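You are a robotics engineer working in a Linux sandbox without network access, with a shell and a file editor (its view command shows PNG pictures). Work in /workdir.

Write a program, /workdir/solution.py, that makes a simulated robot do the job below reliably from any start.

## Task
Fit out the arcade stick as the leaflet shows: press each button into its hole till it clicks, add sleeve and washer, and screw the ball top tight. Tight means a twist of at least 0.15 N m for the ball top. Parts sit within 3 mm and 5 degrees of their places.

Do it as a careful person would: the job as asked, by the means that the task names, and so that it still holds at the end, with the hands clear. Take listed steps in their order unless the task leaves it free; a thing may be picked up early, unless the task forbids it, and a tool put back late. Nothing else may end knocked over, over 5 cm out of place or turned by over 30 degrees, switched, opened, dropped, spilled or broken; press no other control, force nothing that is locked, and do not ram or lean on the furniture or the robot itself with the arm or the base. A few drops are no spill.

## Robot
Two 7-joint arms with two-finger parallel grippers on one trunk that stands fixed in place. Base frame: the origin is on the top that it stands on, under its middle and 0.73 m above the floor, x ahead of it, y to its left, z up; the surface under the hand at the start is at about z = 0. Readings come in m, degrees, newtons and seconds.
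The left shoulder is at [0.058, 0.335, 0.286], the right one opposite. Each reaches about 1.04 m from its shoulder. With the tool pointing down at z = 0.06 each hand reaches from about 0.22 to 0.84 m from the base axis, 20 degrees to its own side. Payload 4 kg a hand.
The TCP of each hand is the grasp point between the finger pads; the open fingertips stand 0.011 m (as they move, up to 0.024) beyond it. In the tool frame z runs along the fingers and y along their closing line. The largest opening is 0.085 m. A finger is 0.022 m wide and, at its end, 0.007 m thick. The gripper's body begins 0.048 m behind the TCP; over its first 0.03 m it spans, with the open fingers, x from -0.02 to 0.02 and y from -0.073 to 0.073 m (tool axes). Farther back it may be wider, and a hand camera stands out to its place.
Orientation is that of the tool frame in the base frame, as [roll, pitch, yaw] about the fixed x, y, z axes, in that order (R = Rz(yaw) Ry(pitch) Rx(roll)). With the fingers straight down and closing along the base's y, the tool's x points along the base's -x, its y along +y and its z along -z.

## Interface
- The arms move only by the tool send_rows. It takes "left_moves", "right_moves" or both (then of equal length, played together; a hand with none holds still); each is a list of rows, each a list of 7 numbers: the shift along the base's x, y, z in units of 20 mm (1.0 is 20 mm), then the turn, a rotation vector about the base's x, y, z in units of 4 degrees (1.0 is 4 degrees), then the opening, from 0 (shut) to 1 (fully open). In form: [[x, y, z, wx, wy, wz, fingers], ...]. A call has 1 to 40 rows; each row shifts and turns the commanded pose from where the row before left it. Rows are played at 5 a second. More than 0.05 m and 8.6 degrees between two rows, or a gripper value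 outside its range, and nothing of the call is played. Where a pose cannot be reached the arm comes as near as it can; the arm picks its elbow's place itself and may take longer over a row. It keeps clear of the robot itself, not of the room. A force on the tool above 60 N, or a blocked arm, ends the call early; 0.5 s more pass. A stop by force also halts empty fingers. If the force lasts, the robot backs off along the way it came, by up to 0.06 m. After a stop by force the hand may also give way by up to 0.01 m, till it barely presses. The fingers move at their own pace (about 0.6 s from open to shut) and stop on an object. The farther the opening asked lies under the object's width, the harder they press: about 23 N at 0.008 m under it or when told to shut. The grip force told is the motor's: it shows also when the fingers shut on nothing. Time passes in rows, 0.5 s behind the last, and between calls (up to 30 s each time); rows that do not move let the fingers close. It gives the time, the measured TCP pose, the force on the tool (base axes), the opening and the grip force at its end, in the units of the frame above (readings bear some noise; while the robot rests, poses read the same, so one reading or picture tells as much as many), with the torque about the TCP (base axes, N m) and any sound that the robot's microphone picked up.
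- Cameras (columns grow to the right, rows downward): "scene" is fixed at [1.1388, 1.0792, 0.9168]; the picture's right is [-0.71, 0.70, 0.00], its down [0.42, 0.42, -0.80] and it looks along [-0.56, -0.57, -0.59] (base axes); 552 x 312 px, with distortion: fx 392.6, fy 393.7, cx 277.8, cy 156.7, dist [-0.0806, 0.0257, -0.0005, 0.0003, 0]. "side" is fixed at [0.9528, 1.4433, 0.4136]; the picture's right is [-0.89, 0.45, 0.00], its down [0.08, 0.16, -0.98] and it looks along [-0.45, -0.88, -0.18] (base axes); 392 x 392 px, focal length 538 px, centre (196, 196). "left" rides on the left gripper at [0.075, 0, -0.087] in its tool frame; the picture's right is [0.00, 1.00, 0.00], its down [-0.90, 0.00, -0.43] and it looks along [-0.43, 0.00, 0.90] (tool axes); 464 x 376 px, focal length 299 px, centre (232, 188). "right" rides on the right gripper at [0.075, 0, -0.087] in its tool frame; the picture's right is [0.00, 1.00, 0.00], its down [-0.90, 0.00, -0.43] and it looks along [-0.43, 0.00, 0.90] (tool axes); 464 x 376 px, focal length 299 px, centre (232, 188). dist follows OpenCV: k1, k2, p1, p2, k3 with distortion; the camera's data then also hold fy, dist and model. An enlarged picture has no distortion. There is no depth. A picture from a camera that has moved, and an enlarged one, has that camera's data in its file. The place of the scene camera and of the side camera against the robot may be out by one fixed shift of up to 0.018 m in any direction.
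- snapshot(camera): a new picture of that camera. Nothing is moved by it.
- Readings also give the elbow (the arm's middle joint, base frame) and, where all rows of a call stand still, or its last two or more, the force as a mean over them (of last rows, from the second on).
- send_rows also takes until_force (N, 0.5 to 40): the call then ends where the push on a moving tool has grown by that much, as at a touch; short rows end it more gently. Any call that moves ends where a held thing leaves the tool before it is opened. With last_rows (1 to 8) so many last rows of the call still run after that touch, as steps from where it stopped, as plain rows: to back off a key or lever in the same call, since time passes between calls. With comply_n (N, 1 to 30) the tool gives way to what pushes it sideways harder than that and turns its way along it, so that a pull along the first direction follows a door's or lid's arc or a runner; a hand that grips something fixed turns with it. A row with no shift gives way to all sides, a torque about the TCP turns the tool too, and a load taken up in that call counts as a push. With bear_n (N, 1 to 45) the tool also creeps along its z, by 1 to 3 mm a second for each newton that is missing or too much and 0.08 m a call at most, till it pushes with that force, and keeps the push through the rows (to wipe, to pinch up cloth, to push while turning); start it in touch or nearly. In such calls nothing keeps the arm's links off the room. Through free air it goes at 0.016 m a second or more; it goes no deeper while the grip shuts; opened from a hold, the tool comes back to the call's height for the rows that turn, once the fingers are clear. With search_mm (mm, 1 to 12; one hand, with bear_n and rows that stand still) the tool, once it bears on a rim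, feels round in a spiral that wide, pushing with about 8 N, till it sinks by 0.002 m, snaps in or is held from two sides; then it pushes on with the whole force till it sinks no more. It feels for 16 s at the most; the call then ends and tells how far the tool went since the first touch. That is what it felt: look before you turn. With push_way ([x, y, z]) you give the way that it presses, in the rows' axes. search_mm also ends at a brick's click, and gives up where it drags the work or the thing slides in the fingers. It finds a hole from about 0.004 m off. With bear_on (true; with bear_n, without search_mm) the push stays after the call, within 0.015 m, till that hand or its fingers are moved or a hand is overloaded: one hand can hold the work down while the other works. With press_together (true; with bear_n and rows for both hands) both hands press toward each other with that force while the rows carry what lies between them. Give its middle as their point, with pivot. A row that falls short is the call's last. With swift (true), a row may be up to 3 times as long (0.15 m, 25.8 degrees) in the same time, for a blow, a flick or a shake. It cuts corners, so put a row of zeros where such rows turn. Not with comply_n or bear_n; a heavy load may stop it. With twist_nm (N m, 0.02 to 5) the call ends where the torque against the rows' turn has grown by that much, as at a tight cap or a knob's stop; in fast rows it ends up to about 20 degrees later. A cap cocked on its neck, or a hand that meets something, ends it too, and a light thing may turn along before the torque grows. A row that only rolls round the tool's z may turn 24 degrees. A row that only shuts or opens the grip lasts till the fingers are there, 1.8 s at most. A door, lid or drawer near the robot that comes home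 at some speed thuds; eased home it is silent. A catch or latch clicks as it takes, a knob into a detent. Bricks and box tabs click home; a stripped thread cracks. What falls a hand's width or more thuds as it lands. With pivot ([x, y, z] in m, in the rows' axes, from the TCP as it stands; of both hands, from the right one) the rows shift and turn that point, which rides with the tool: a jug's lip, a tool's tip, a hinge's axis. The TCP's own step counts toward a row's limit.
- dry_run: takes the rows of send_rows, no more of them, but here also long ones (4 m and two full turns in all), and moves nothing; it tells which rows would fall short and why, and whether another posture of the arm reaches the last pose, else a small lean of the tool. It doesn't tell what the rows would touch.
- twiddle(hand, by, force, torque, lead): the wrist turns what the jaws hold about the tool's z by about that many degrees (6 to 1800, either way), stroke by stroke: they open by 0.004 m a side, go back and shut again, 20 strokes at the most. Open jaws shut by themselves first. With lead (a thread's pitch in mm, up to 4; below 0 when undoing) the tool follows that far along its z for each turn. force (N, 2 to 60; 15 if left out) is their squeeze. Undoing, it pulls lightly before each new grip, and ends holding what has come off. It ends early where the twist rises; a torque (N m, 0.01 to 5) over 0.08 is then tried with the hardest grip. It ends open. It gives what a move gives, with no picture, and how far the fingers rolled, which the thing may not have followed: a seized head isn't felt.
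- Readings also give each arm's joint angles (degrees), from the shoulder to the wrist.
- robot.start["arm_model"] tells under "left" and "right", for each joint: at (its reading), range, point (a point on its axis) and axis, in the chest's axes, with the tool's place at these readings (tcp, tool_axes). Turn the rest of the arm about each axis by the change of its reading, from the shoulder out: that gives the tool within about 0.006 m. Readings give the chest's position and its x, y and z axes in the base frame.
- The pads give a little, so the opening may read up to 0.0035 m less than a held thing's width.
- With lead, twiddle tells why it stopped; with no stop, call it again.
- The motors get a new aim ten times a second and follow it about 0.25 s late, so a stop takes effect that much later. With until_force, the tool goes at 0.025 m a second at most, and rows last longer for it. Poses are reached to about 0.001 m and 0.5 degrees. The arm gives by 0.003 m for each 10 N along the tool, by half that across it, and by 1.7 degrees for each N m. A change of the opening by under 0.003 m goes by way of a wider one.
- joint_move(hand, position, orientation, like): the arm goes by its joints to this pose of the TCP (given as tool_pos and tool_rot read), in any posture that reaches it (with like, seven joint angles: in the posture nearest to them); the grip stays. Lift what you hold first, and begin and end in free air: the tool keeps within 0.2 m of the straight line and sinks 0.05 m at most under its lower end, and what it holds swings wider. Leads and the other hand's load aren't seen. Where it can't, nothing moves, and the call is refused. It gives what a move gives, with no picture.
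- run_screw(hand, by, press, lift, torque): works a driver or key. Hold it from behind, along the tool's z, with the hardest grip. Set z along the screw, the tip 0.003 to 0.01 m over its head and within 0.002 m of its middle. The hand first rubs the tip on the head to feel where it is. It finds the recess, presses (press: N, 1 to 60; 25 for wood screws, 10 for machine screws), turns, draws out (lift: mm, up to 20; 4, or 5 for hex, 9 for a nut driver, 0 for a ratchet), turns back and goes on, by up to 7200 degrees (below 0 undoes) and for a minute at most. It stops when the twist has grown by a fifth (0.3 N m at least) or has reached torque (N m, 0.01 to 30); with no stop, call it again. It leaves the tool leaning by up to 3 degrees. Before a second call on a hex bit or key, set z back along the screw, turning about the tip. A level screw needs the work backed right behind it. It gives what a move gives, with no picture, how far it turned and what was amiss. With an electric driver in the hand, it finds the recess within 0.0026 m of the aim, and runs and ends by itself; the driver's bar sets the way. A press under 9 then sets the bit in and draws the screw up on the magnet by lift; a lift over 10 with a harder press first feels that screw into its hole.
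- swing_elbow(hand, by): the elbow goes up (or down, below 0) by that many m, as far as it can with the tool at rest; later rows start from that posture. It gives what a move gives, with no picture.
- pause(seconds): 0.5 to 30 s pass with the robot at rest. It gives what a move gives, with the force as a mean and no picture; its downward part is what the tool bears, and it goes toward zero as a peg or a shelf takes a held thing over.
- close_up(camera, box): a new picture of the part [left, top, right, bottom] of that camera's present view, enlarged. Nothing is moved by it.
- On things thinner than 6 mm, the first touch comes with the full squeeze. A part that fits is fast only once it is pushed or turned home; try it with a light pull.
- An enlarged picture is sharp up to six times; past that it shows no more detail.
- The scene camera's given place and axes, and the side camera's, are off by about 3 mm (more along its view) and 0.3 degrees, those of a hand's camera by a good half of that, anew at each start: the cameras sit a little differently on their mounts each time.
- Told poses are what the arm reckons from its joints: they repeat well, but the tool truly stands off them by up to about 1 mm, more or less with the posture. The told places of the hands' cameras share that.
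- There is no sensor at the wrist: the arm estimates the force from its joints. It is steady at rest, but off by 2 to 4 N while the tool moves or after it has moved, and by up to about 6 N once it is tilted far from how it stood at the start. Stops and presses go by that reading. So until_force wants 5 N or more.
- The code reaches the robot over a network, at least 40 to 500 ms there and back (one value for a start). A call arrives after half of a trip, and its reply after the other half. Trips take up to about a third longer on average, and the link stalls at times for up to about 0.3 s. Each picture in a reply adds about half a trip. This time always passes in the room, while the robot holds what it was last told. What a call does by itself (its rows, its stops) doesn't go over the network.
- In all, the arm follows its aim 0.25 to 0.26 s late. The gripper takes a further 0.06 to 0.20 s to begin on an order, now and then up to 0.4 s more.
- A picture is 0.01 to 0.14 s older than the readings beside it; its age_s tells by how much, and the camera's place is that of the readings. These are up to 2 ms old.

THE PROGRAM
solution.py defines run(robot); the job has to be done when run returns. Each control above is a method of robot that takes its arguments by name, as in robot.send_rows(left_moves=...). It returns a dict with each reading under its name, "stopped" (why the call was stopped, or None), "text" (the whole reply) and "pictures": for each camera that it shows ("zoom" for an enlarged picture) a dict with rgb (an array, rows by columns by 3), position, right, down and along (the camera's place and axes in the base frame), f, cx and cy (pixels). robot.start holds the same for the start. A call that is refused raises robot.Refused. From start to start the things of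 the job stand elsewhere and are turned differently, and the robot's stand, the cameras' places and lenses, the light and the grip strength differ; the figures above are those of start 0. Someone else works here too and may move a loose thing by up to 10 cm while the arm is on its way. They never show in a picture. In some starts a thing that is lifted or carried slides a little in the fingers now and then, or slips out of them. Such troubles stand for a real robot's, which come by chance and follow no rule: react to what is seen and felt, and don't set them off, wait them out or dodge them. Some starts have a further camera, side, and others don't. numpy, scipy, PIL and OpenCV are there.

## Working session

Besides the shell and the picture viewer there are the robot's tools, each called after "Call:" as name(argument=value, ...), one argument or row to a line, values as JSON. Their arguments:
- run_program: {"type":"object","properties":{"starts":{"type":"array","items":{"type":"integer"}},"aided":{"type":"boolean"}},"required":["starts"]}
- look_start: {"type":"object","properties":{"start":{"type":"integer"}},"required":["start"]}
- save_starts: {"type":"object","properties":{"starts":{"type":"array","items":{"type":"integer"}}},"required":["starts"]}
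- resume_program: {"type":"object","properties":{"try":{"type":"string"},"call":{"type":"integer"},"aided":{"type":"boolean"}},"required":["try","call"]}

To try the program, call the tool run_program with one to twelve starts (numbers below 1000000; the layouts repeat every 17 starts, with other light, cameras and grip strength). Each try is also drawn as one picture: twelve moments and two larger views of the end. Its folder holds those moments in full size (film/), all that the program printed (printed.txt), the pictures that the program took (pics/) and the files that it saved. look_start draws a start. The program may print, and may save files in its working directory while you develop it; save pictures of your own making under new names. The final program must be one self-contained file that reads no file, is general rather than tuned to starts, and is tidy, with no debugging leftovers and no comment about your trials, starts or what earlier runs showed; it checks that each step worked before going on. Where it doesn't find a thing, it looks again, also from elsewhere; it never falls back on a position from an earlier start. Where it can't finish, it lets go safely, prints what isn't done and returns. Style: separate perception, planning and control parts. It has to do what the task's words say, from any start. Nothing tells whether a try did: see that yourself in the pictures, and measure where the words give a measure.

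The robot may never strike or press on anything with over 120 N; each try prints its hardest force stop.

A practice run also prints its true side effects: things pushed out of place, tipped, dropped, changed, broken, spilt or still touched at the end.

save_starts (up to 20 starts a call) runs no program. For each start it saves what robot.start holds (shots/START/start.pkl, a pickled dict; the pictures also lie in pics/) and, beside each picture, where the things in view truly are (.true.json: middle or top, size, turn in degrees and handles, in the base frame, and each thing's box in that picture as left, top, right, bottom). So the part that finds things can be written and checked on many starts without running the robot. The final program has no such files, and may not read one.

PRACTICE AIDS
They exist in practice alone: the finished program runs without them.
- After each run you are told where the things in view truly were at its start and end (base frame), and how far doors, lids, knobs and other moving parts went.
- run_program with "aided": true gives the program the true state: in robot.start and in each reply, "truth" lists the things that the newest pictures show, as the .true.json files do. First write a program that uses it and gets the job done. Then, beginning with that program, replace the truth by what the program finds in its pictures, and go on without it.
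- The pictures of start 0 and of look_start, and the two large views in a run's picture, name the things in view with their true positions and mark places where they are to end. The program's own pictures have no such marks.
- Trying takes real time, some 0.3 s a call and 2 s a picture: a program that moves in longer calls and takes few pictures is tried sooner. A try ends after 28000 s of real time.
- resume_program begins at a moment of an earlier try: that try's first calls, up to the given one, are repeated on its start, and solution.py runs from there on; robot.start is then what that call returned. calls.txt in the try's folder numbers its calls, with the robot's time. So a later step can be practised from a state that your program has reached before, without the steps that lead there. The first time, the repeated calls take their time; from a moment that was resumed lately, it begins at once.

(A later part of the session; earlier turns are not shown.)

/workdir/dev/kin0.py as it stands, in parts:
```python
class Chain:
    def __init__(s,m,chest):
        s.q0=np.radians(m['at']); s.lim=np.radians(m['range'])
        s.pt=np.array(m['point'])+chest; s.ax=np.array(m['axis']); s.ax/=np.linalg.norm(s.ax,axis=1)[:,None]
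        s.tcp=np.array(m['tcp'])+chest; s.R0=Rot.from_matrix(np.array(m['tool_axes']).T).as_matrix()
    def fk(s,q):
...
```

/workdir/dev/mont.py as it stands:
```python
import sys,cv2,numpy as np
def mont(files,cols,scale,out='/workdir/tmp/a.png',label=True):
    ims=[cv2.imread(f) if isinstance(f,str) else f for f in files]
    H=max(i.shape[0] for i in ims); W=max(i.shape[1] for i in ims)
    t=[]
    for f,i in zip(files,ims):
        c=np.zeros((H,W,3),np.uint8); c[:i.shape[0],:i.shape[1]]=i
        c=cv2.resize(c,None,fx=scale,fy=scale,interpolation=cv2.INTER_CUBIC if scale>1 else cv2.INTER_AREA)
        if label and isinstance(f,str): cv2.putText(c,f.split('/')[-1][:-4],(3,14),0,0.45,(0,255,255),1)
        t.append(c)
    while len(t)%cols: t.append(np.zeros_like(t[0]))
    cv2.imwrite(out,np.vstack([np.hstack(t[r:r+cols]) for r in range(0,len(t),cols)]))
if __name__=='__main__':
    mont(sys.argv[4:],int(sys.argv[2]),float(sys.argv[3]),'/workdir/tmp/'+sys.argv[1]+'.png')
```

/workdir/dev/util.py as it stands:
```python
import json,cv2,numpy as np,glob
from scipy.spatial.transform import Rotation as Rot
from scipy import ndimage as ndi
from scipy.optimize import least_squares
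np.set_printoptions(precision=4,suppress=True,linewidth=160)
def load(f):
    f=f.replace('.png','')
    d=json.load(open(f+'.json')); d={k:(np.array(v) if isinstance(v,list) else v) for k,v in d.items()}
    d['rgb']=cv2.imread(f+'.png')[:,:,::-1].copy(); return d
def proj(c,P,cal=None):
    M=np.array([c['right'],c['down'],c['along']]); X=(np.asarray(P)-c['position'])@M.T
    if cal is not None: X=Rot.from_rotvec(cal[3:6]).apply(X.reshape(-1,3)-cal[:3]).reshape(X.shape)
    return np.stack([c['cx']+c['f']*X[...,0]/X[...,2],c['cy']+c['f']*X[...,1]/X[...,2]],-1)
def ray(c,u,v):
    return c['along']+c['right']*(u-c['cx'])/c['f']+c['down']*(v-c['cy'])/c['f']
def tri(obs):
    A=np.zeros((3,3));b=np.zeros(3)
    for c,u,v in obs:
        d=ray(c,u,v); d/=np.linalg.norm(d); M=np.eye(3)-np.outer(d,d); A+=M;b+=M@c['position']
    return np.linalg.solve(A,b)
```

Call:
run_program(
  starts=[4,9],
  aided=true,
)

```text
start 4: the program crashed; ended at 28 s after 22 calls; force stops 0; side effects: none; picture: runs/007_start4/film.png
truly, at the start (base frame, m): arcade stick case middle [0.577, 0.303, 0.05], turned -130.0 degrees; shaft sleeve middle [0.236, -0.004, 0.022], turned 68.0 degrees; dust washer middle [0.422, 0.076, 0.016], turned -135.0 degrees; small start button middle [0.206, -0.096, 0.013], turned -62.0 degrees; red push button middle [0.197, -0.04, 0.022], turned -75.0 degrees; yellow push button middle [0.129, 0.251, 0.016], turned 36.0 degrees; green push button middle [0.35, -0.125, 0.019], turned -37.0 degrees; blue push button middle [0.321, -0.027, 0.022], turned -167.0 degrees; white push button middle [0.341, 0.314, 0.022], turned 163.0 degrees; blue push button middle [0.158, 0.102, 0.022], turned -25.0 degrees; red push button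 middle [0.371, -0.075, 0.022], turned 43.0 degrees; yellow push button middle [0.242, 0.142, 0.022], turned 126.0 degrees; ball top middle [0.362, 0.134, 0.023], turned -75.0 degrees; orange t-shirt middle [0.155, -0.178, 0.032], its own corners (two of the hem, then the upper outer ends) [[0.102, -0.238, 0.001], [0.147, -0.181, 0.001], [0.259, -0.213, 0.001], [0.062, -0.163, 0.001]], the middle of its top edge [0.23, -0.135, 0.005], 20% lying open; arcade stick leaflet middle [0.661, 0.033, 0.133], turned -135.0 degrees; project mat middle [0.449, 0.216, 0.008], turned -135.0 degrees
truly, at the end (base frame, m): arcade stick case middle [0.577, 0.303, 0.05], turned -130.0 degrees; shaft sleeve middle [0.286, 0.042, 0.022], turned 65.0 degrees; dust washer middle [0.422, 0.076, 0.016], turned -135.0 degrees; small start button middle [0.206, -0.096, 0.013], turned -62.0 degrees; red push button middle [0.197, -0.04, 0.022], turned -75.0 degrees; yellow push button middle [0.129, 0.251, 0.016], turned 36.0 degrees; green push button middle [0.35, -0.125, 0.019], turned -37.0 degrees; blue push button middle [0.321, -0.027, 0.022], turned -167.0 degrees; white push button middle [0.341, 0.314, 0.022], turned 163.0 degrees; blue push button middle [0.158, 0.102, 0.022], turned -25.0 degrees; red push button middle [0.371, -0.075, 0.022], turned 43.0 degrees; yellow push button middle [0.242, 0.142, 0.022], turned 126.0 degrees; ball top middle [0.362, 0.134, 0.023], turned -75.0 degrees; project mat middle [0.449, 0.216, 0.008], turned -135.0 degrees; arcade stick leaflet middle [0.661, 0.033, 0.133], turned -135.0 degrees; orange t-shirt middle [0.155, -0.178, 0.032], its own corners (two of the hem, then the upper outer ends) [[0.102, -0.238, 0.001], [0.147, -0.181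, 0.001], [0.259, -0.213, 0.001], [0.062, -0.163, 0.001]], the middle of its top edge [0.23, -0.135, 0.005], 20% lying open
case 856 0.056 [0.5773 0.3022 0.0571] [   0.0114   -0.096  -130.3652] [ 1.4207 -2.113  -0.041 ] [-0.0566 -0.2437 -0.011 ]
go t 25.0 [ 0.2375 -0.0052  0.0526] e [ 1.5 -1.2  0.2] F [1.9, -1.6, 2.8] Tz 0.0 gap 0.0127 26.9 | 
go t 28.2 [0.4007 0.1486 0.1587] e [ 0.6 -0.8 -1.1] F [0.0, -0.6, -0.5] Tz 0.07 gap 0.0 21.2 | stopped in row 8 (left hand): the held thing left the tool; the commanded pose is now the measured one
[('shaft sle', [0.286, 0.042, 0.022], 65.0, 0)]
Traceback (most recent call last):
  File "solution.py", line 108, in run
    a.go(H+[0,0,0.022+tip(w)-0.012],step=0.002,until_force=7)
    ~~~~^^^^^^^^^^^^^^^^^^^^^^^^^^^^^^^^^^^^^^^^^^^^^^^^^^^^^
  File "solution.py", line 29, in go
    s.L=s.r.send_rows(**{s.h+'_moves':[[float(x) for x in r] for r in rows]},**kw)
        ~~~~~~~~~~~~~^^^^^^^^^^^^^^^^^^^^^^^^^^^^^^^^^^^^^^^^^^^^^^^^^^^^^^^^^^^^^
Refused: the rows must be a list of 1 to 40 entries

start 9: the program ran to its end; ended at 197 s after 52 calls; force stops 0; side effects: none; picture: runs/007_start9/film.png
truly, at the start (base frame, m): arcade stick case middle [0.514, 0.359, 0.05], turned -147.0 degrees; shaft sleeve middle [0.107, 0.07, 0.022], turned 100.0 degrees; dust washer middle [0.422, 0.076, 0.016], turned -135.0 degrees; small start button middle [0.402, -0.004, 0.022], turned 167.0 degrees; red push button middle [0.2, -0.009, 0.022], turned 51.0 degrees; yellow push button middle [0.359, 0.086, 0.022], turned 52.0 degrees; green push button middle [0.227, 0.122, 0.022], turned -130.0 degrees; blue push button middle [0.292, 0.218, 0.022], turned 53.0 degrees; white push button middle [0.203, 0.217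, 0.019], turned 114.0 degrees; blue push button middle [0.311, 0.163, 0.022], turned 40.0 degrees; red push button middle [0.221, 0.333, 0.016], turned 16.0 degrees; yellow push button middle [0.346, -0.106, 0.022], turned 87.0 degrees; ball top middle [0.292, 0.097, 0.023], turned 48.0 degrees; orange t-shirt middle [0.155, -0.179, 0.032], its own corners (two of the hem, then the upper outer ends) [[0.102, -0.238, 0.001], [0.147, -0.181, 0.001], [0.259, -0.213, 0.001], [0.062, -0.163, 0.001]], the middle of its top edge [0.23, -0.135, 0.005], 20% lying open; project mat middle [0.449, 0.216, 0.008], turned -135.0 degrees; arcade stick leaflet middle [0.654, 0.024, 0.133], turned -135.0 degrees
truly, at the end (base frame, m): arcade stick case middle [0.514, 0.359, 0.05], turned -147.0 degrees; shaft sleeve middle [0.583, 0.404, 0.068], turned 101.0 degrees; dust washer middle [0.583, 0.405, 0.059], turned -134.0 degrees; small start button middle [0.402, -0.004, 0.022], turned 167.0 degrees; red push button middle [0.2, -0.009, 0.022], turned 51.0 degrees; yellow push button middle [0.359, 0.086, 0.022], turned 52.0 degrees; green push button middle [0.227, 0.122, 0.022], turned -130.0 degrees; blue push button middle [0.292, 0.218, 0.022], turned 53.0 degrees; white push button middle [0.203, 0.217, 0.019], turned 114.0 degrees; blue push button middle [0.311, 0.163, 0.022], turned 40.0 degrees; red push button middle [0.221, 0.333, 0.016], turned 16.0 degrees; yellow push button middle [0.346, -0.106, 0.022], turned 87.0 degrees; ball top middle [0.583, 0.404, 0.101], turned 39.0 degrees; project mat middle [0.449, 0.216, 0.008], turned -135.0 degrees; orange t-shirt middle [0.155, -0.179, 0.032], its own corners (two of the hem, then the upper outer ends) [[0.102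, -0.238, 0.001], [0.147, -0.181, 0.001], [0.259, -0.213, 0.001], [0.062, -0.163, 0.001]], the middle of its top edge [0.23, -0.135, 0.005], 20% lying open; arcade stick leaflet middle [0.654, 0.024, 0.133], turned -135.0 degrees
51 0.0 | left hand out of reach, approached as far as the arm can: row 6 (row 6: joint 4 at its end (1 is at the shoulder); short by 0.023 m and 0.0 degrees)
go t 15.1 [0.2177 0.2215 0.1196] e [0. 0. 0.] F [0.2, -0.8, -0.2] Tz -0.09 gap 0.0851 0.0 | left hand out of reach, approached as far as the arm can: row 2 (row 2: joint 4, 7 at its end (1 is at the shoulder); short by 0.004 m and 4.0 degrees)
go t 22.8 [0.1071 0.07   0.0526] e [0.1 0.  0.2] F [-0.6, -0.8, 1.0] Tz -0.04 gap 0.0132 19.4 | 
go t 28.3 [0.583  0.4043 0.146 ] e [ 0.7 -0.4  0.6] F [-0.1, 0.4, 0.1] Tz -0.15 gap 0.0132 19.9 | 
[('shaft sle', [0.583, 0.404, 0.115], 100.0, 1)]
go t 34.7 [0.5829 0.4042 0.0986] e [ 0.6 -0.5  0. ] F [-0.3, -0.1, 0.4] Tz -0.03 gap 0.0132 20.0 | stopped in row 27 (left hand): TOUCH
[('shaft sle', [0.583, 0.404, 0.068], 101.0, 0)]
[('shaft sle', [0.583, 0.404, 0.068], 101.0, 0)]
go t 46.4 [0.4232 0.0752 0.0358] e [ 1.2 -0.8 -0.1] F [-0.5, 1.1, 0.4] Tz 0.02 gap 0.0392 19.5 | 
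go t 50.5 [0.5826 0.4042 0.1184] e [ 0.3 -0.5 -0.5] F [-1.3, -1.2, -0.2] Tz -0.05 gap 0.0392 19.3 | 
[('dust wash', [0.582, 0.404, 0.1], -135.0, 4)]
go t 53.8 [0.5834 0.4039 0.1039] e [ 1.1 -0.8  0. ] F [-1.4, 0.3, 0.0] Tz -0.09 gap 0.0392 20.0 | stopped in row 11 (left hand): TOUCH
[('dust wash', [0.583, 0.404, 0.085], -135.0, 4)]
[('shaft sle', [0.583, 0.404, 0.068], 101.0, 0), ('dust wash', [0.583, 0.404, 0.059], -134.0, 0)]
go t 66.2 [0.2925 0.0966 0.0363] e [ 0.5 -0.4  0.2] F [-0.6, -0.6, 0.7] Tz -0.06 gap 0.0332 20.0 | 
go t 72.3 [0.5827 0.4043 0.1289] e [ 0.4 -0.4  0.3] F [1.2, 0.3, -0.3] Tz 0.04 gap 0.0332 19.7 | 
[('ball top', [0.583, 0.404, 0.115], 48.0, 0)]
go t 76.2 [0.583  0.4037 0.1183] e [ 0.7 -1.   0. ] F [0.7, 0.8, 0.0] Tz 0.05 gap 0.0332 19.7 | stopped in row 13 (left hand): TOUCH
[('ball top', [0.583, 0.403, 0.105], 48.0, 0)]
twiddle t 142.5 [0.5821 0.4041 0.1166] e [-0.2 -0.6 -1.7] F [0.9, 0.0, -0.3] Tz -0.03 gap 0.0488 0.0 | fingers rolled: 1020.0 / strokes: 6
[('ball top', [0.583, 0.404, 0.102], 107.0, 0)] [179.3, 0.1, 169.7] [-32.3, 48.4, -45.0, 84.5, 37.4, 62.4, 169.7]
twiddle t 195.1 [0.5826 0.4036 0.1154] e [ 0.3 -1.1 -2.9] F [-0.5, 0.1, -0.2] Tz -0.08 gap 0.0493 0.0 | fingers rolled: 425.0 / strokes: 5 / stopped: the twist at the wrist rose to the torque asked for
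[('ball top', [0.583, 0.404, 0.101], 39.0, 0)] [-179.6, 0.7, -20.6] [-9.6, 40.6, -3.1, 84.6, 3.3, 55.4, 25.9]
go t 197.1 [0.5824 0.404  0.1955] e [-0.2  0.4  0.1] F [0.9, 0.0, -1.0] Tz -0.04 gap 0.0513 0.0 |
```

```bash
cd /workdir; for d in $(ls -d runs/* | tail -2); do echo $d; ls -la --time-style=full-iso $d/solution.py $d/printed.txt | cut -c30-; done; cut -c1-500 $(ls -d runs/* | tail -2 | head -1)/printed.txt
```

```text
runs/007_start4
 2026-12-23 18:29:28.996345770 +0000 runs/007_start4/printed.txt
 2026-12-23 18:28:50.310308016 +0000 runs/007_start4/solution.py
runs/007_start9
 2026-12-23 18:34:10.755650956 +0000 runs/007_start9/printed.txt
 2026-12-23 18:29:01.610793203 +0000 runs/007_start9/solution.py
case 856 0.056 [0.5773 0.3022 0.0571] [   0.0114   -0.096  -130.3652] [ 1.4207 -2.113  -0.041 ] [-0.0566 -0.2437 -0.011 ]
go t 25.0 [ 0.2375 -0.0052  0.0526] e [ 1.5 -1.2  0.2] F [1.9, -1.6, 2.8] Tz 0.0 gap 0.0127 26.9 | 
go t 28.2 [0.4007 0.1486 0.1587] e [ 0.6 -0.8 -1.1] F [0.0, -0.6, -0.5] Tz 0.07 gap 0.0 21.2 | stopped in row 8 (left hand): the held thing left the tool; the commanded pose is now the measured one
[('shaft sle', [0.286, 0.042, 0.022], 65.0, 0)]
Traceback (most recent call last):
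  File "solution.py", line 108, in run
    a.go(H+[0,0,0.022+tip(w)-0.012],step=0.002,until_force=7)
    ~~~~^^^^^^^^^^^^^^^^^^^^^^^^^^^^^^^^^^^^^^^^^^^^^^^^^^^^^
  File "solution.py", line 29, in go
    s.L=s.r.send_rows(**{s.h+'_moves':[[float(x) for x in r] for r in rows]},**kw)
        ~~~~~~~~~~~~~^^^^^^^^^^^^^^^^^^^^^^^^^^^^^^^^^^^^^^^^^^^^^^^^^^^^^^^^^^^^^
Refused: the rows must be a list of 1 to 40 entries
```

```bash
cd /workdir; python3 dev/mont.py a 5 0.72 $(ls runs/007_start4/pics/*zoom.png | head -5) $(ls runs/007_start9/pics/*zoom.png | head -15)
```

```text
(no output)
```

View /workdir/tmp/a.png

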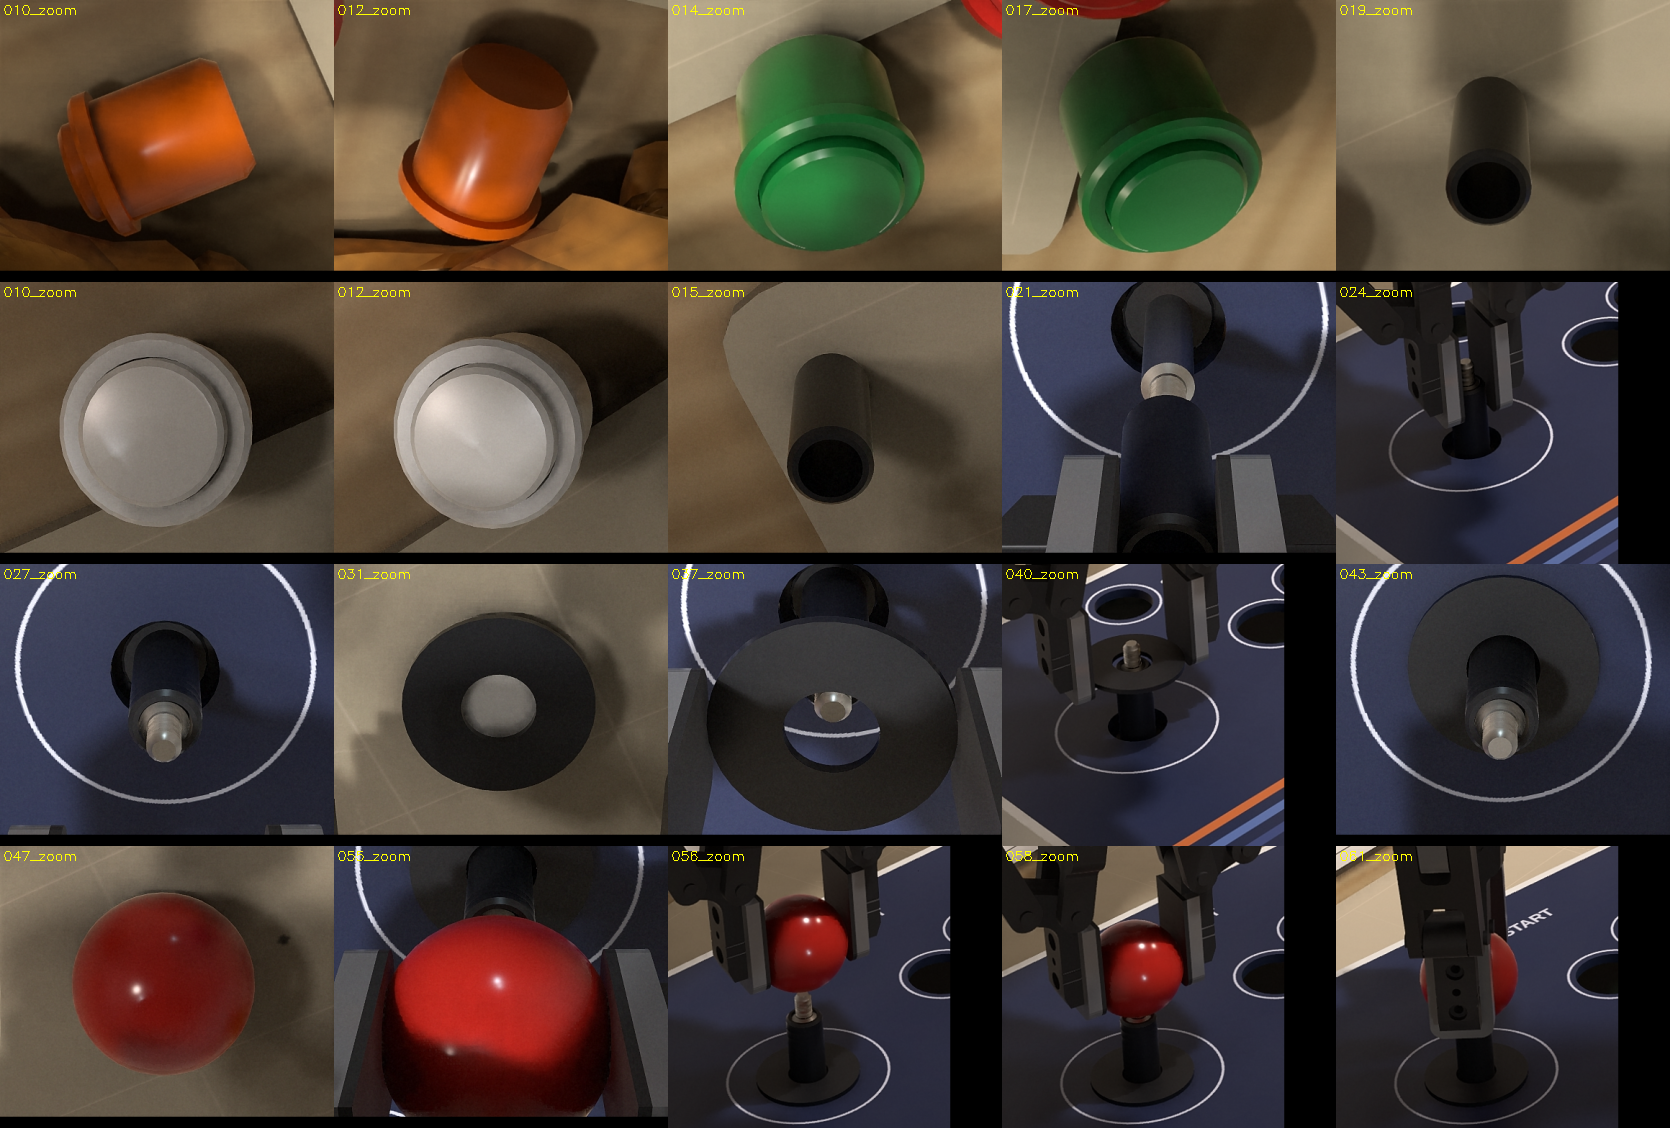

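```bash
cd /workdir; python3 dev/mont.py a 3 1.4 shots/0/pics/000_side.png shots/11/pics/000_side.png shots/10/pics/000_side.png shots/8/pics/000_side.png shots/6/pics/000_side.png shots/4/pics/000_side.png; for s in 0 11 10 8 6 4; do cat shots/$s/pics/000_side.json | cut -c1-150; echo; done
```

```text
{"position": [0.9528, 1.4433, 0.4136], "right": [-0.8905, 0.4549, 0.0], "down": [0.0816, 0.1598, -0.9838], "along": [-0.4476, -0.8761, -0.1794], "f": 

{"position": [-0.796, 1.1217, 0.7131], "right": [-0.7216, -0.6924, 0.0], "down": [-0.2183, 0.2275, -0.949], "along": [0.6571, -0.6848, -0.3152], "f": 

{"position": [-0.1944, 1.1492, 0.5138], "right": [-0.9105, -0.4136, 0.0], "down": [-0.1583, 0.3486, -0.9238], "along": [0.3821, -0.8411, -0.3828], "f"

{"position": [0.721, 1.3347, 0.6201], "right": [-0.9694, 0.2453, 0.0], "down": [0.0918, 0.3625, -0.9274], "along": [-0.2275, -0.8991, -0.374], "f": 53

{"position": [0.3076, -0.7197, 0.3207], "right": [0.9999, -0.0152, 0.0], "down": [-0.0037, -0.2408, -0.9706], "along": [0.0148, 0.9705, -0.2408], "f":

{"position": [0.4988, 1.0309, 0.5321], "right": [-0.9978, 0.0658, 0.0], "down": [0.0268, 0.407, -0.913], "along": [-0.06, -0.911, -0.4079], "f": 414.4
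```

View /workdir/tmp/a.png

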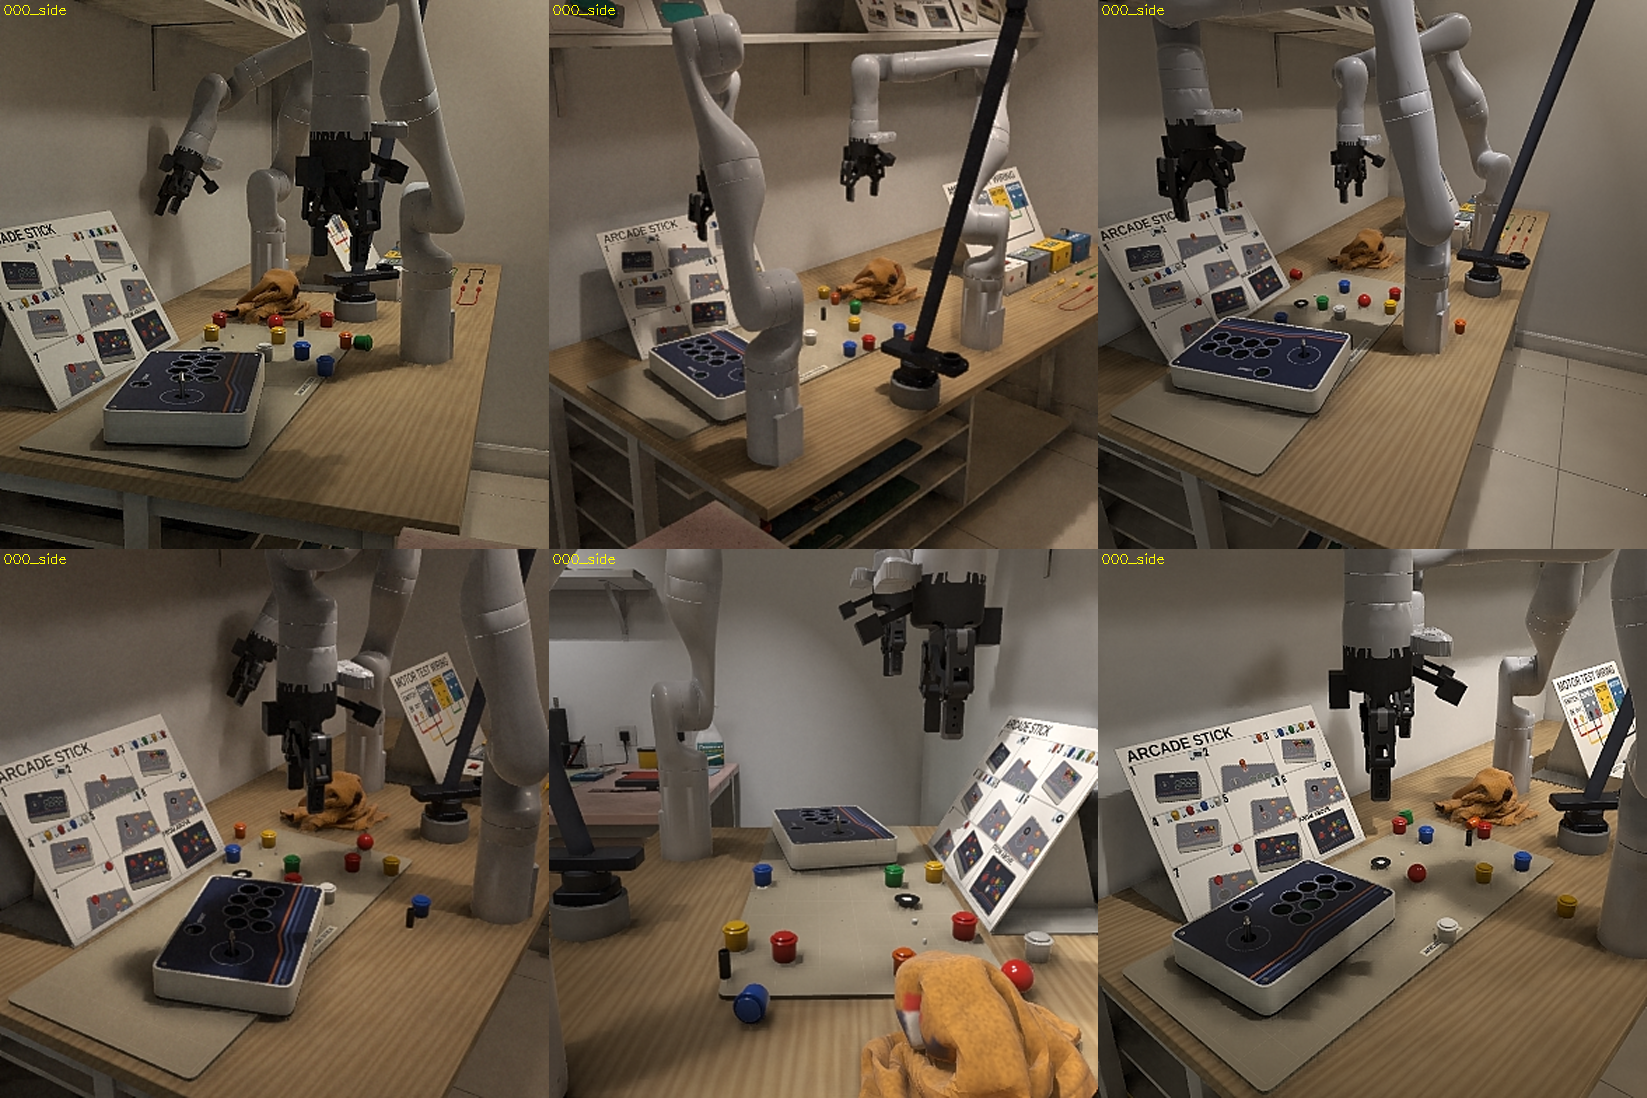

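```bash
cd /workdir; cat > tmp/m3.py <<'EOF'
import sys; sys.path.insert(0,'dev')
from util import *
def C(s,n='side'): return load(f'shots/{s}/pics/000_{n}')
def mat(s):
    t=[x for x in json.load(open(f'shots/{s}/pics/000_scene.true.json'))['things'] if x['name']=='project mat'][0]
    a=np.radians(t['yaw']); return np.r_[t['centre'][:2],0],np.array([[np.cos(a),np.sin(a),0],[-np.sin(a),np.cos(a),0],[0,0,1]])
def onz(c,u,v,z=0): d=ray(c,u/1.4,v/1.4); return c['position']+d*(z-c['position'][2])/d[2]
def onv(s,c,u,v,V):
    o,M=mat(s); d=M@ray(c,u/1.4,v/1.4); p=M@(c['position']-o); return p+d*(V-p[1])/d[1]
c=C(0);o,M=mat(0)
print('wall',M@(onz(c,170,298)-o),M@(onz(c,240,268)-o),'front',M@(onz(c,462,528)-o),M@(onz(c,500,270)-o))
c4=C(4);o4,M4=mat(4); print('wall',M4@(onz(c4,1400-1098,800-549)-o4),M4@(onz(c4,1490-1098,768-549)-o4))
for V in [0.38,0.40]:
    print(onv(0,c,153,88,V),onv(0,c,150,25,V),onv(11,C(11),562-549,118,V),onv(10,C(10),1275-1098,88,V),onv(11,C(11),800-549,45,V),onv(6,C(6),1047-549,578-549,V))
print('shelf front at z',[M@(onz(c,220,25,z)-o) for z in (0.6,0.62,0.65)])
# post
c6=C(6); c11=C(11); c10=C(10); c8=C(8)
f=lambda c,u,v:(c,u/1.4,v/1.4)
print('base top',tri([f(c,355,298),f(c11,914-549,380),f(c10,1480-1098,275),f(c8,444,817-549)]))
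print('pole foot',tri([f(c11,921-549,345),f(c10,1491-1098,252),f(c8,452,788-549),f(c4,1583-1098,797-549)]))
for cc,u,v in [(c11,1015-549,10),(c10,1590-1098,0)]:
    d=ray(cc,u/1.4,v/1.4); print('pole on y=0',cc['position']+d*(-cc['position'][1]/d[1]))
for u,v in [(644-549,850-549),(640-549,865-549),(630-549,915-549),(600-549,840-549)]:
    d=ray(c6,u/1.4,v/1.4); print('plate',c6['position']+d*(-c6['position'][1]/d[1]))
# leaflet in start 4
for s,cc,pts in [(4,c4,[(1116-1098,749-549),(1311-1098,707-549)])]:
    o,M=mat(s); print([M@(onz(cc,u,v,0.265)-o) for u,v in pts])
o,M=mat(8); print([M@(onz(c8,u,v-549,0)-o) for u,v in [(73,945),(224,862)]],M@(onz(c8,162,715-549,0.265)-o))
# hand shape from start 7 picture 024
c=load('runs/005_start7/pics/024_zoom'); p=np.array([0.4195,0.4499,0.2]); 
R=Rot.from_euler('xyz',[179.8,-0.1,152.9],degrees=True).as_matrix()
for u,v in [(210,358),(352,188),(338,218),(300,200),(316,172),(326,122),(322,140),(266,135),(266,105),(139,165),(139,217),(162,100),(268,80),(186,215),(238,215),(195,305),(232,305),(175,190),(250,190)]:
    d=ray(c,u,v)@R; o=(c['position']-p)@R; print((u,v),(o-d*o[1]/d[1])[[0,2]],end=' ')
print()
c=load('runs/005_start7/pics/030_zoom');R=Rot.from_euler('xyz',[-179.9,0.1,-116.8],degrees=True).as_matrix()
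for u,v in [(1298,228),(1478,228),(1325,290),(1450,295),(1345,310),(1345,345),(1424,345),(1337,100),(1443,100),(1352,354),(1415,354)]:
    d=ray(c,u-1176,v)@R; o=(c['position']-p)@R; print((u,v),(o-d*o[0]/d[0])[[1,2]],end=' ')
EOF
python3 tmp/m3.py
```

```text
wall [0.5727 0.3899 0.    ] [1.0582 0.3767 0.    ] front [-0.4004 -0.4235  0.    ] [ 1.2766 -0.4177 -0.    ]
wall [0.4358 0.2861 0.    ] [0.7979 0.247  0.    ]
[0.4897 0.38   0.528 ] [0.4834 0.38   0.6708] [-0.2559  0.38    0.5217] [0.4993 0.38   0.5228] [0.4616 0.38   0.6585] [-0.2163  0.38    0.5202]
[0.5292 0.4    0.5307] [0.5228 0.4    0.6769] [-0.2456  0.4     0.5192] [0.527 0.4   0.523] [0.4813 0.4    0.6578] [-0.2669  0.4     0.5293]
shelf front at z [array([0.0637, 0.0356, 0.6   ]), array([0.1965, 0.089 , 0.62  ]), array([0.3958, 0.169 , 0.65  ])]
base top [0.0115 0.0074 0.0442]
pole foot [ 0.0018 -0.0073  0.1093]
pole on y=0 [-0.1398  0.      0.7341]
pole on y=0 [-0.1649  0.      0.6873]
plate [0.0744 0.     0.1057]
plate [0.0672 0.     0.0843]
plate [0.0474 0.     0.0108]
plate [0.0162 0.     0.1201]
[array([-0.2122,  0.3486,  0.265 ]), array([0.1949, 0.3329, 0.265 ])]
[array([-0.2138,  0.1989,  0.    ]), array([0.1636, 0.17  , 0.    ])] [0.1971 0.3316 0.265 ]
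(210, 358) [0.0132 0.0243] (352, 188) [ 0.1109 -0.1067] (338, 218) [ 0.1024 -0.0848] (300, 200) [ 0.0746 -0.0977] (316, 172) [ 0.0848 -0.118 ] (326, 122) [ 0.0898 -0.1534] (322, 140) [ 0.0878 -0.1408] (266, 135) [ 0.0483 -0.1441] (266, 105) [ 0.0475 -0.1651] (139, 165) [-0.0417 -0.1221] (139, 217) [-0.0414 -0.0839] (162, 100) [-0.0257 -0.1683] (268, 80) [ 0.0481 -0.1823] (186, 215) [-0.0071 -0.0858] (238, 215) [ 0.0306 -0.0862] (195, 305) [ 0.0009 -0.0174] (232, 305) [ 0.0284 -0.0179] (175, 190) [-0.0154 -0.1041] (250, 190) [ 0.0385 -0.1046] 
(1298, 228) [-0.0541 -0.0755] (1478, 228) [ 0.0768 -0.0773] (1325, 290) [-0.0337 -0.0285] (1450, 295) [ 0.0591 -0.0263] (1345, 310) [-0.0185 -0.0132] (1345, 345) [-0.018   0.0146] (1424, 345) [0.0415 0.0132] (1337, 100) [-0.027  -0.1683] (1443, 100) [ 0.0474 -0.1687] (1352, 354) [-0.0125  0.0217] (1415, 354) [0.035  0.0206] 
```

```bash
cd /workdir; mkdir -p src; cat > src/10_common.py <<'EOF'
"""Fit out the arcade stick: nine snap-in buttons, shaft sleeve, dust washer and ball top.

The file has five parts: what the things look like, perception, planning, control and the job.
Lengths are in metres, and angles in radians unless a name or a comment says degrees.
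"""
from dataclasses import dataclass, field

import cv2
import numpy as np
from scipy import ndimage
from scipy.optimize import least_squares
from scipy.sparse.csgraph import dijkstra
from scipy.spatial.transform import Rotation

# ======================================================================================
# Geometry and the things of the job
# ======================================================================================

UP = np.array([0.0, 0.0, 1.0])


def unit(v):
    v = np.asarray(v, float)
    return v / np.maximum(np.linalg.norm(v, axis=-1, keepdims=True), 1e-12)


def length(v):
    return np.linalg.norm(v, axis=-1)


def turn(rotvec):
    """Rotation matrices from rotation vectors."""
    return Rotation.from_rotvec(rotvec).as_matrix()


def rotvec_of(matrix):
    return Rotation.from_matrix(matrix).as_rotvec()


def angle_between(a, b):
    """In degrees."""
    return np.degrees(np.arccos(np.clip(np.sum(unit(a) * unit(b), -1), -1, 1)))


def frame_about(axis):
    """A rotation whose third column is the axis."""
    z = unit(axis)
    x = unit(np.cross([0.0, 1.0, 0.0] if abs(z[2]) > 0.7 else UP, z))
    return np.column_stack([x, np.cross(z, x), z])


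def align(a, b):
    """The shortest rotation that takes direction a to direction b."""
    normal = np.cross(a, b)
    if length(normal) < 1e-9:
        normal = frame_about(a)[:, 0]
    return turn(unit(normal) * np.radians(angle_between(a, b)))


def direction(azimuth, tilt):
    """Unit vector that leans from the vertical by tilt toward azimuth (both in degrees)."""
    a, t = np.radians(azimuth), np.radians(tilt)
    return np.array([np.cos(a) * np.sin(t), np.sin(a) * np.sin(t), np.cos(t)])


@dataclass(frozen=True, eq=False)
class Pose:
    """A frame: its origin p and its axes R (columns)."""
    p: np.ndarray
    R: np.ndarray

    def to_world(self, points):
        return self.p + np.asarray(points) @ self.R.T

    def to_local(self, points):
        return (np.asarray(points) - self.p) @ self.R

    def shifted(self, by):
        return Pose(self.p + by, self.R)


@dataclass(frozen=True)
class Shape:
    """A solid of revolution. Heights run along its axis from the point where it is gripped."""
    stack: tuple        # cylinders (radius, bottom, top)
    rims: tuple         # circles that show as edges (radius, height)
    bite: float         # how far the fingertips reach past the grip point
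    lying_tilt: float   # degrees from upright when it lies on its side
    max_lean: float     # degrees that the tool may lean against its axis while fitting it

    @property
    def radius(self):
        return max(c[0] for c in self.stack)

    @property
    def bottom(self):
        return min(c[1] for c in self.stack)

    @property
    def top(self):
        return max(c[2] for c in self.stack)


def button_shape(body, flange, plunger, lying_tilt):
    return Shape(stack=((body, -0.0243, -0.002), (flange, -0.002, 0.0008), (plunger, 0.0008, 0.005)),
                 rims=((body - 0.0012, -0.026), (body, -0.0243), (flange, -0.002), (flange, 0.0008),
                       (plunger, 0.002), (plunger, 0.0045)),
                 bite=0.0045, lying_tilt=lying_tilt, max_lean=30)


BIG_BUTTON = button_shape(0.0146, 0.0165, 0.0125, 85)
START_BUTTON = button_shape(0.0116, 0.0135, 0.0095, 85)
SLEEVE = Shape(stack=((0.0063, -0.025, 0.007),), rims=((0.0063, -0.025), (0.0063, 0.006), (0.0047, 0.007)),
               bite=0.006, lying_tilt=90, max_lean=50)
WASHER = Shape(stack=((0.018, -0.001, 0.001),), rims=((0.018, -0.001), (0.018, 0.001), (0.0069, 0.001)),
               bite=0.0035, lying_tilt=0, max_lean=20)
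BALL = Shape(stack=((0.0168, -0.0158, 0.0168),), rims=(), bite=0.009, lying_tilt=90, max_lean=0)
SHAPES = dict(red=BIG_BUTTON, yellow=BIG_BUTTON, green=BIG_BUTTON, blue=BIG_BUTTON, white=BIG_BUTTON,
              start=START_BUTTON, sleeve=SLEEVE, washer=WASHER, ball=BALL)

MAT_THICKNESS = 0.006
CASE_HALF = np.array([0.145, 0.098])
CASE_HEIGHT = 0.052
PANEL_HEIGHT = MAT_THICKNESS + CASE_HEIGHT
STUD_TOP = 0.035    # over the panel

# The printed rings on the panel (x, y, radius), in the case's frame, which has z = 0 on the panel.
RINGS = np.array([[-82, 0, 29.6], [-34, 70, 15.05],
                  [-2, 14, 17.75], [34, 28, 17.75], [70, 28, 17.75], [106, 22, 17.75],
                  [-2, -25, 17.75], [34, -11, 17.75], [70, -11, 17.75], [106, -17, 17.75]]) / 1000
STICK = 0

# The leaflet's steps in order: the kind of part, its ring, and the height of its grip point when home.
STEPS = (("start", 1, 0.002),
         ("red", 2, 0.002), ("yellow", 3, 0.002), ("green", 4, 0.002), ("blue", 5, 0.002),
         ("white", 6, 0.002), ("blue", 7, 0.002), ("red", 8, 0.002), ("yellow", 9, 0.002),
         ("sleeve", STICK, 0.019), ("washer", STICK, 0.001), ("ball", STICK, 0.043))

# The leaflet's frame lies in the middle of its lower edge, x along that edge and y toward the wall.
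LEAFLET_HALF_WIDTH = 0.21
LEAFLET_TOP = np.array([0.0, 0.159, 0.265])


@dataclass(eq=False)
class Part:
    kind: str
    centre: np.ndarray      # the grip point
    axis: np.ndarray
    score: float = 0.0      # how well the model matched the picture

    @property
    def shape(self):
        return SHAPES[self.kind]

    @property
    def frame(self):
        return Pose(self.centre, frame_about(self.axis))

    @property
    def middle(self):
        return self.centre + self.axis * (self.shape.bottom + self.shape.top) / 2

    @property
    def tilt(self):
        return angle_between(self.axis, UP)

    @property
    def lowest(self):
        """Height of its lowest point."""
        if self.shape is BALL:
            return self.centre[2] - BALL.radius
        side = np.hypot(*self.axis[:2])
        return self.centre[2] + min(h * self.axis[2] - r * side for r, h in self.shape.rims)

    def in_frame(self, pose):
        return Part(self.kind, pose.to_local(self.centre), self.axis @ pose.R, self.score)

    def out_of_frame(self, pose):
        return Part(self.kind, pose.to_world(self.centre), pose.R @ self.axis, self.score)


@dataclass
class World:
    """What is known about the table. Perception fills it in and planning reads it."""
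    case: Pose = None
    leaflet: Pose = None
    loose: list = field(default_factory=list)       # parts, in the base frame
    fitted: list = field(default_factory=list)      # parts, in the case's frame
    cloth: np.ndarray = field(default_factory=lambda: np.zeros((0, 2)))     # spots covered by cloth
    level: np.ndarray = field(default_factory=lambda: np.zeros((0, 2)))     # spots seen to be bare

    def home(self, step):
        """Where the part of this step belongs."""
        kind, ring, height = step
        return Part(kind, np.array([*RINGS[ring, :2], height]), UP).out_of_frame(self.case)

    def over_case(self, points, border=0.0):
        if self.case is None:
            return np.zeros(np.shape(points)[:-1], bool)
        return (np.abs(self.case.to_local(points)[..., :2]) < CASE_HALF + border).all(-1)


# The gripper, in the tool frame.
FULL_GAP = 0.0852
FINGER_HALF_WIDTH = 0.011
CAMERA_PLACE = np.array([0.075, 0.0, -0.087])
CAMERA_AXES = np.array([[0.0, 1.0, 0.0], [-0.9021, 0.0, -0.4316], [-0.4316, 0.0, 0.9021]])


def tip_reach(gap):
    """How far the fingertips stand beyond the TCP; the fingers swing on parallel links."""
    return np.sqrt(0.05715 ** 2 - (gap / 2 - 0.0049) ** 2) - 0.03274


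def finger_boxes(gap):
    """Lower and upper corners of boxes that make up the two fingers."""
    y, z, w = gap / 2, tip_reach(gap), FINGER_HALF_WIDTH
    one = np.array([[[-w, y, z - 0.038], [w, y + 0.007, z]],
                    [[-w, y + 0.007, z - 0.04], [w, y + 0.0135, z - 0.006]],
                    [[-0.019, max(y - 0.012, 0), z - 0.075], [0.019, y + 0.032, z - 0.04]]])
    other = one.copy()
    other[:, :, 1] = -one[:, ::-1, 1]
    return np.concatenate([one, other])


EOF
cat > src/30_planning.py <<'EOF'
# ======================================================================================
# Planning
# ======================================================================================

def spin(axis, angles):
    """Rotation matrices about one axis, for many angles."""
    k = np.cross(np.eye(3), axis)
    angles = np.asarray(angles, float)[..., None, None]
    return np.eye(3) + np.sin(angles) * k + (1 - np.cos(angles)) * (k @ k)


def apply(R, v):
    return np.einsum("...ij,...j->...i", R, v)


class Chain:
    """Kinematics of one arm, for many postures at once."""
    SWIVELS = np.radians(np.arange(-100, 101, 20))

    def __init__(self, model, chest):
        self.limits = np.radians(model["range"])
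        self.points = chest.to_world(model["point"])
        self.axes = unit(model["axis"]) @ chest.R.T
        self.tcp = chest.to_world(model["tcp"])
        self.tool = chest.R @ Rotation.from_matrix(np.transpose(model["tool_axes"])).as_matrix()
        straight = self.forward(-np.radians(model["at"])[None])
        self.tcp, self.tool, self.points, self.axes = (x[0] for x in straight)
        self.signs = np.sign([a[2] if i % 2 == 0 else a[1] for i, a in enumerate(self.axes)])
        self.shoulder = self.points[1]

    def forward(self, q):
        """TCP, tool axes, joint points and joint axes of the postures q."""
        R, t = np.tile(np.eye(3), (len(q), 1, 1)), np.zeros((len(q), 3))
        points, axes = [], []
        for i in range(7):
            points.append(R @ self.points[i] + t)
            axes.append(R @ self.axes[i])
            R = R @ spin(self.axes[i], q[:, i])
            t = points[-1] - R @ self.points[i]
        return R @ self.tcp + t, R @ self.tool, np.stack(points, 1), np.stack(axes, 1)

    def pose(self, q):
        p, R, _, _ = self.forward(q[None])
        return Pose(p[0], R[0])

    def track(self, q, p, R, steps=4):
        """Takes the postures q to the poses (p, R) by least joint motion; tells which arrive."""
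        for step in range(steps + 1):
            tcp, tool, points, axes = self.forward(q)
            twist = 0.5 * np.cross(tool, R, axis=1).sum(2)
            error = np.concatenate([p - tcp, 0.3 * twist], 1)
            if step < steps:
                J = np.concatenate([np.cross(axes, tcp[:, None] - points), 0.3 * axes], 2)
                normal = J.transpose(0, 2, 1) @ J + 2e-5 * np.eye(6)
                dq = (J @ np.linalg.solve(normal, error[..., None]))[..., 0]
                q = q + dq * np.minimum(1, 0.4 / (np.abs(dq).max(1, keepdims=True) + 1e-9))
        return q, length(error) < 5e-4

    def slack(self, q):
        """Degrees left to the nearest joint limit; a stretched elbow counts as a limit."""
        room = np.degrees(np.minimum(q - self.limits[:, 0], self.limits[:, 1] - q))
        bend = np.degrees(q[:, 3])
        room[:, 3] = np.minimum(bend - 14, 3 * (np.degrees(self.limits[3, 1]) - bend))
        return room.min(1)

    def solve(self, p, R):
        """Postures that reach the poses (p, R), and for each the number of its pose."""
        upper, fore = np.diff(self.points[[1, 3, 5], 2])
        reach = p - R[:, :, 2] * (self.tcp[2] - self.points[5, 2]) - self.shoulder
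        index = np.repeat(np.flatnonzero((length(reach) > 0.22) & (length(reach) < upper + fore)),
                          len(self.SWIVELS))
        if not len(index):
            return np.zeros((0, 7)), index
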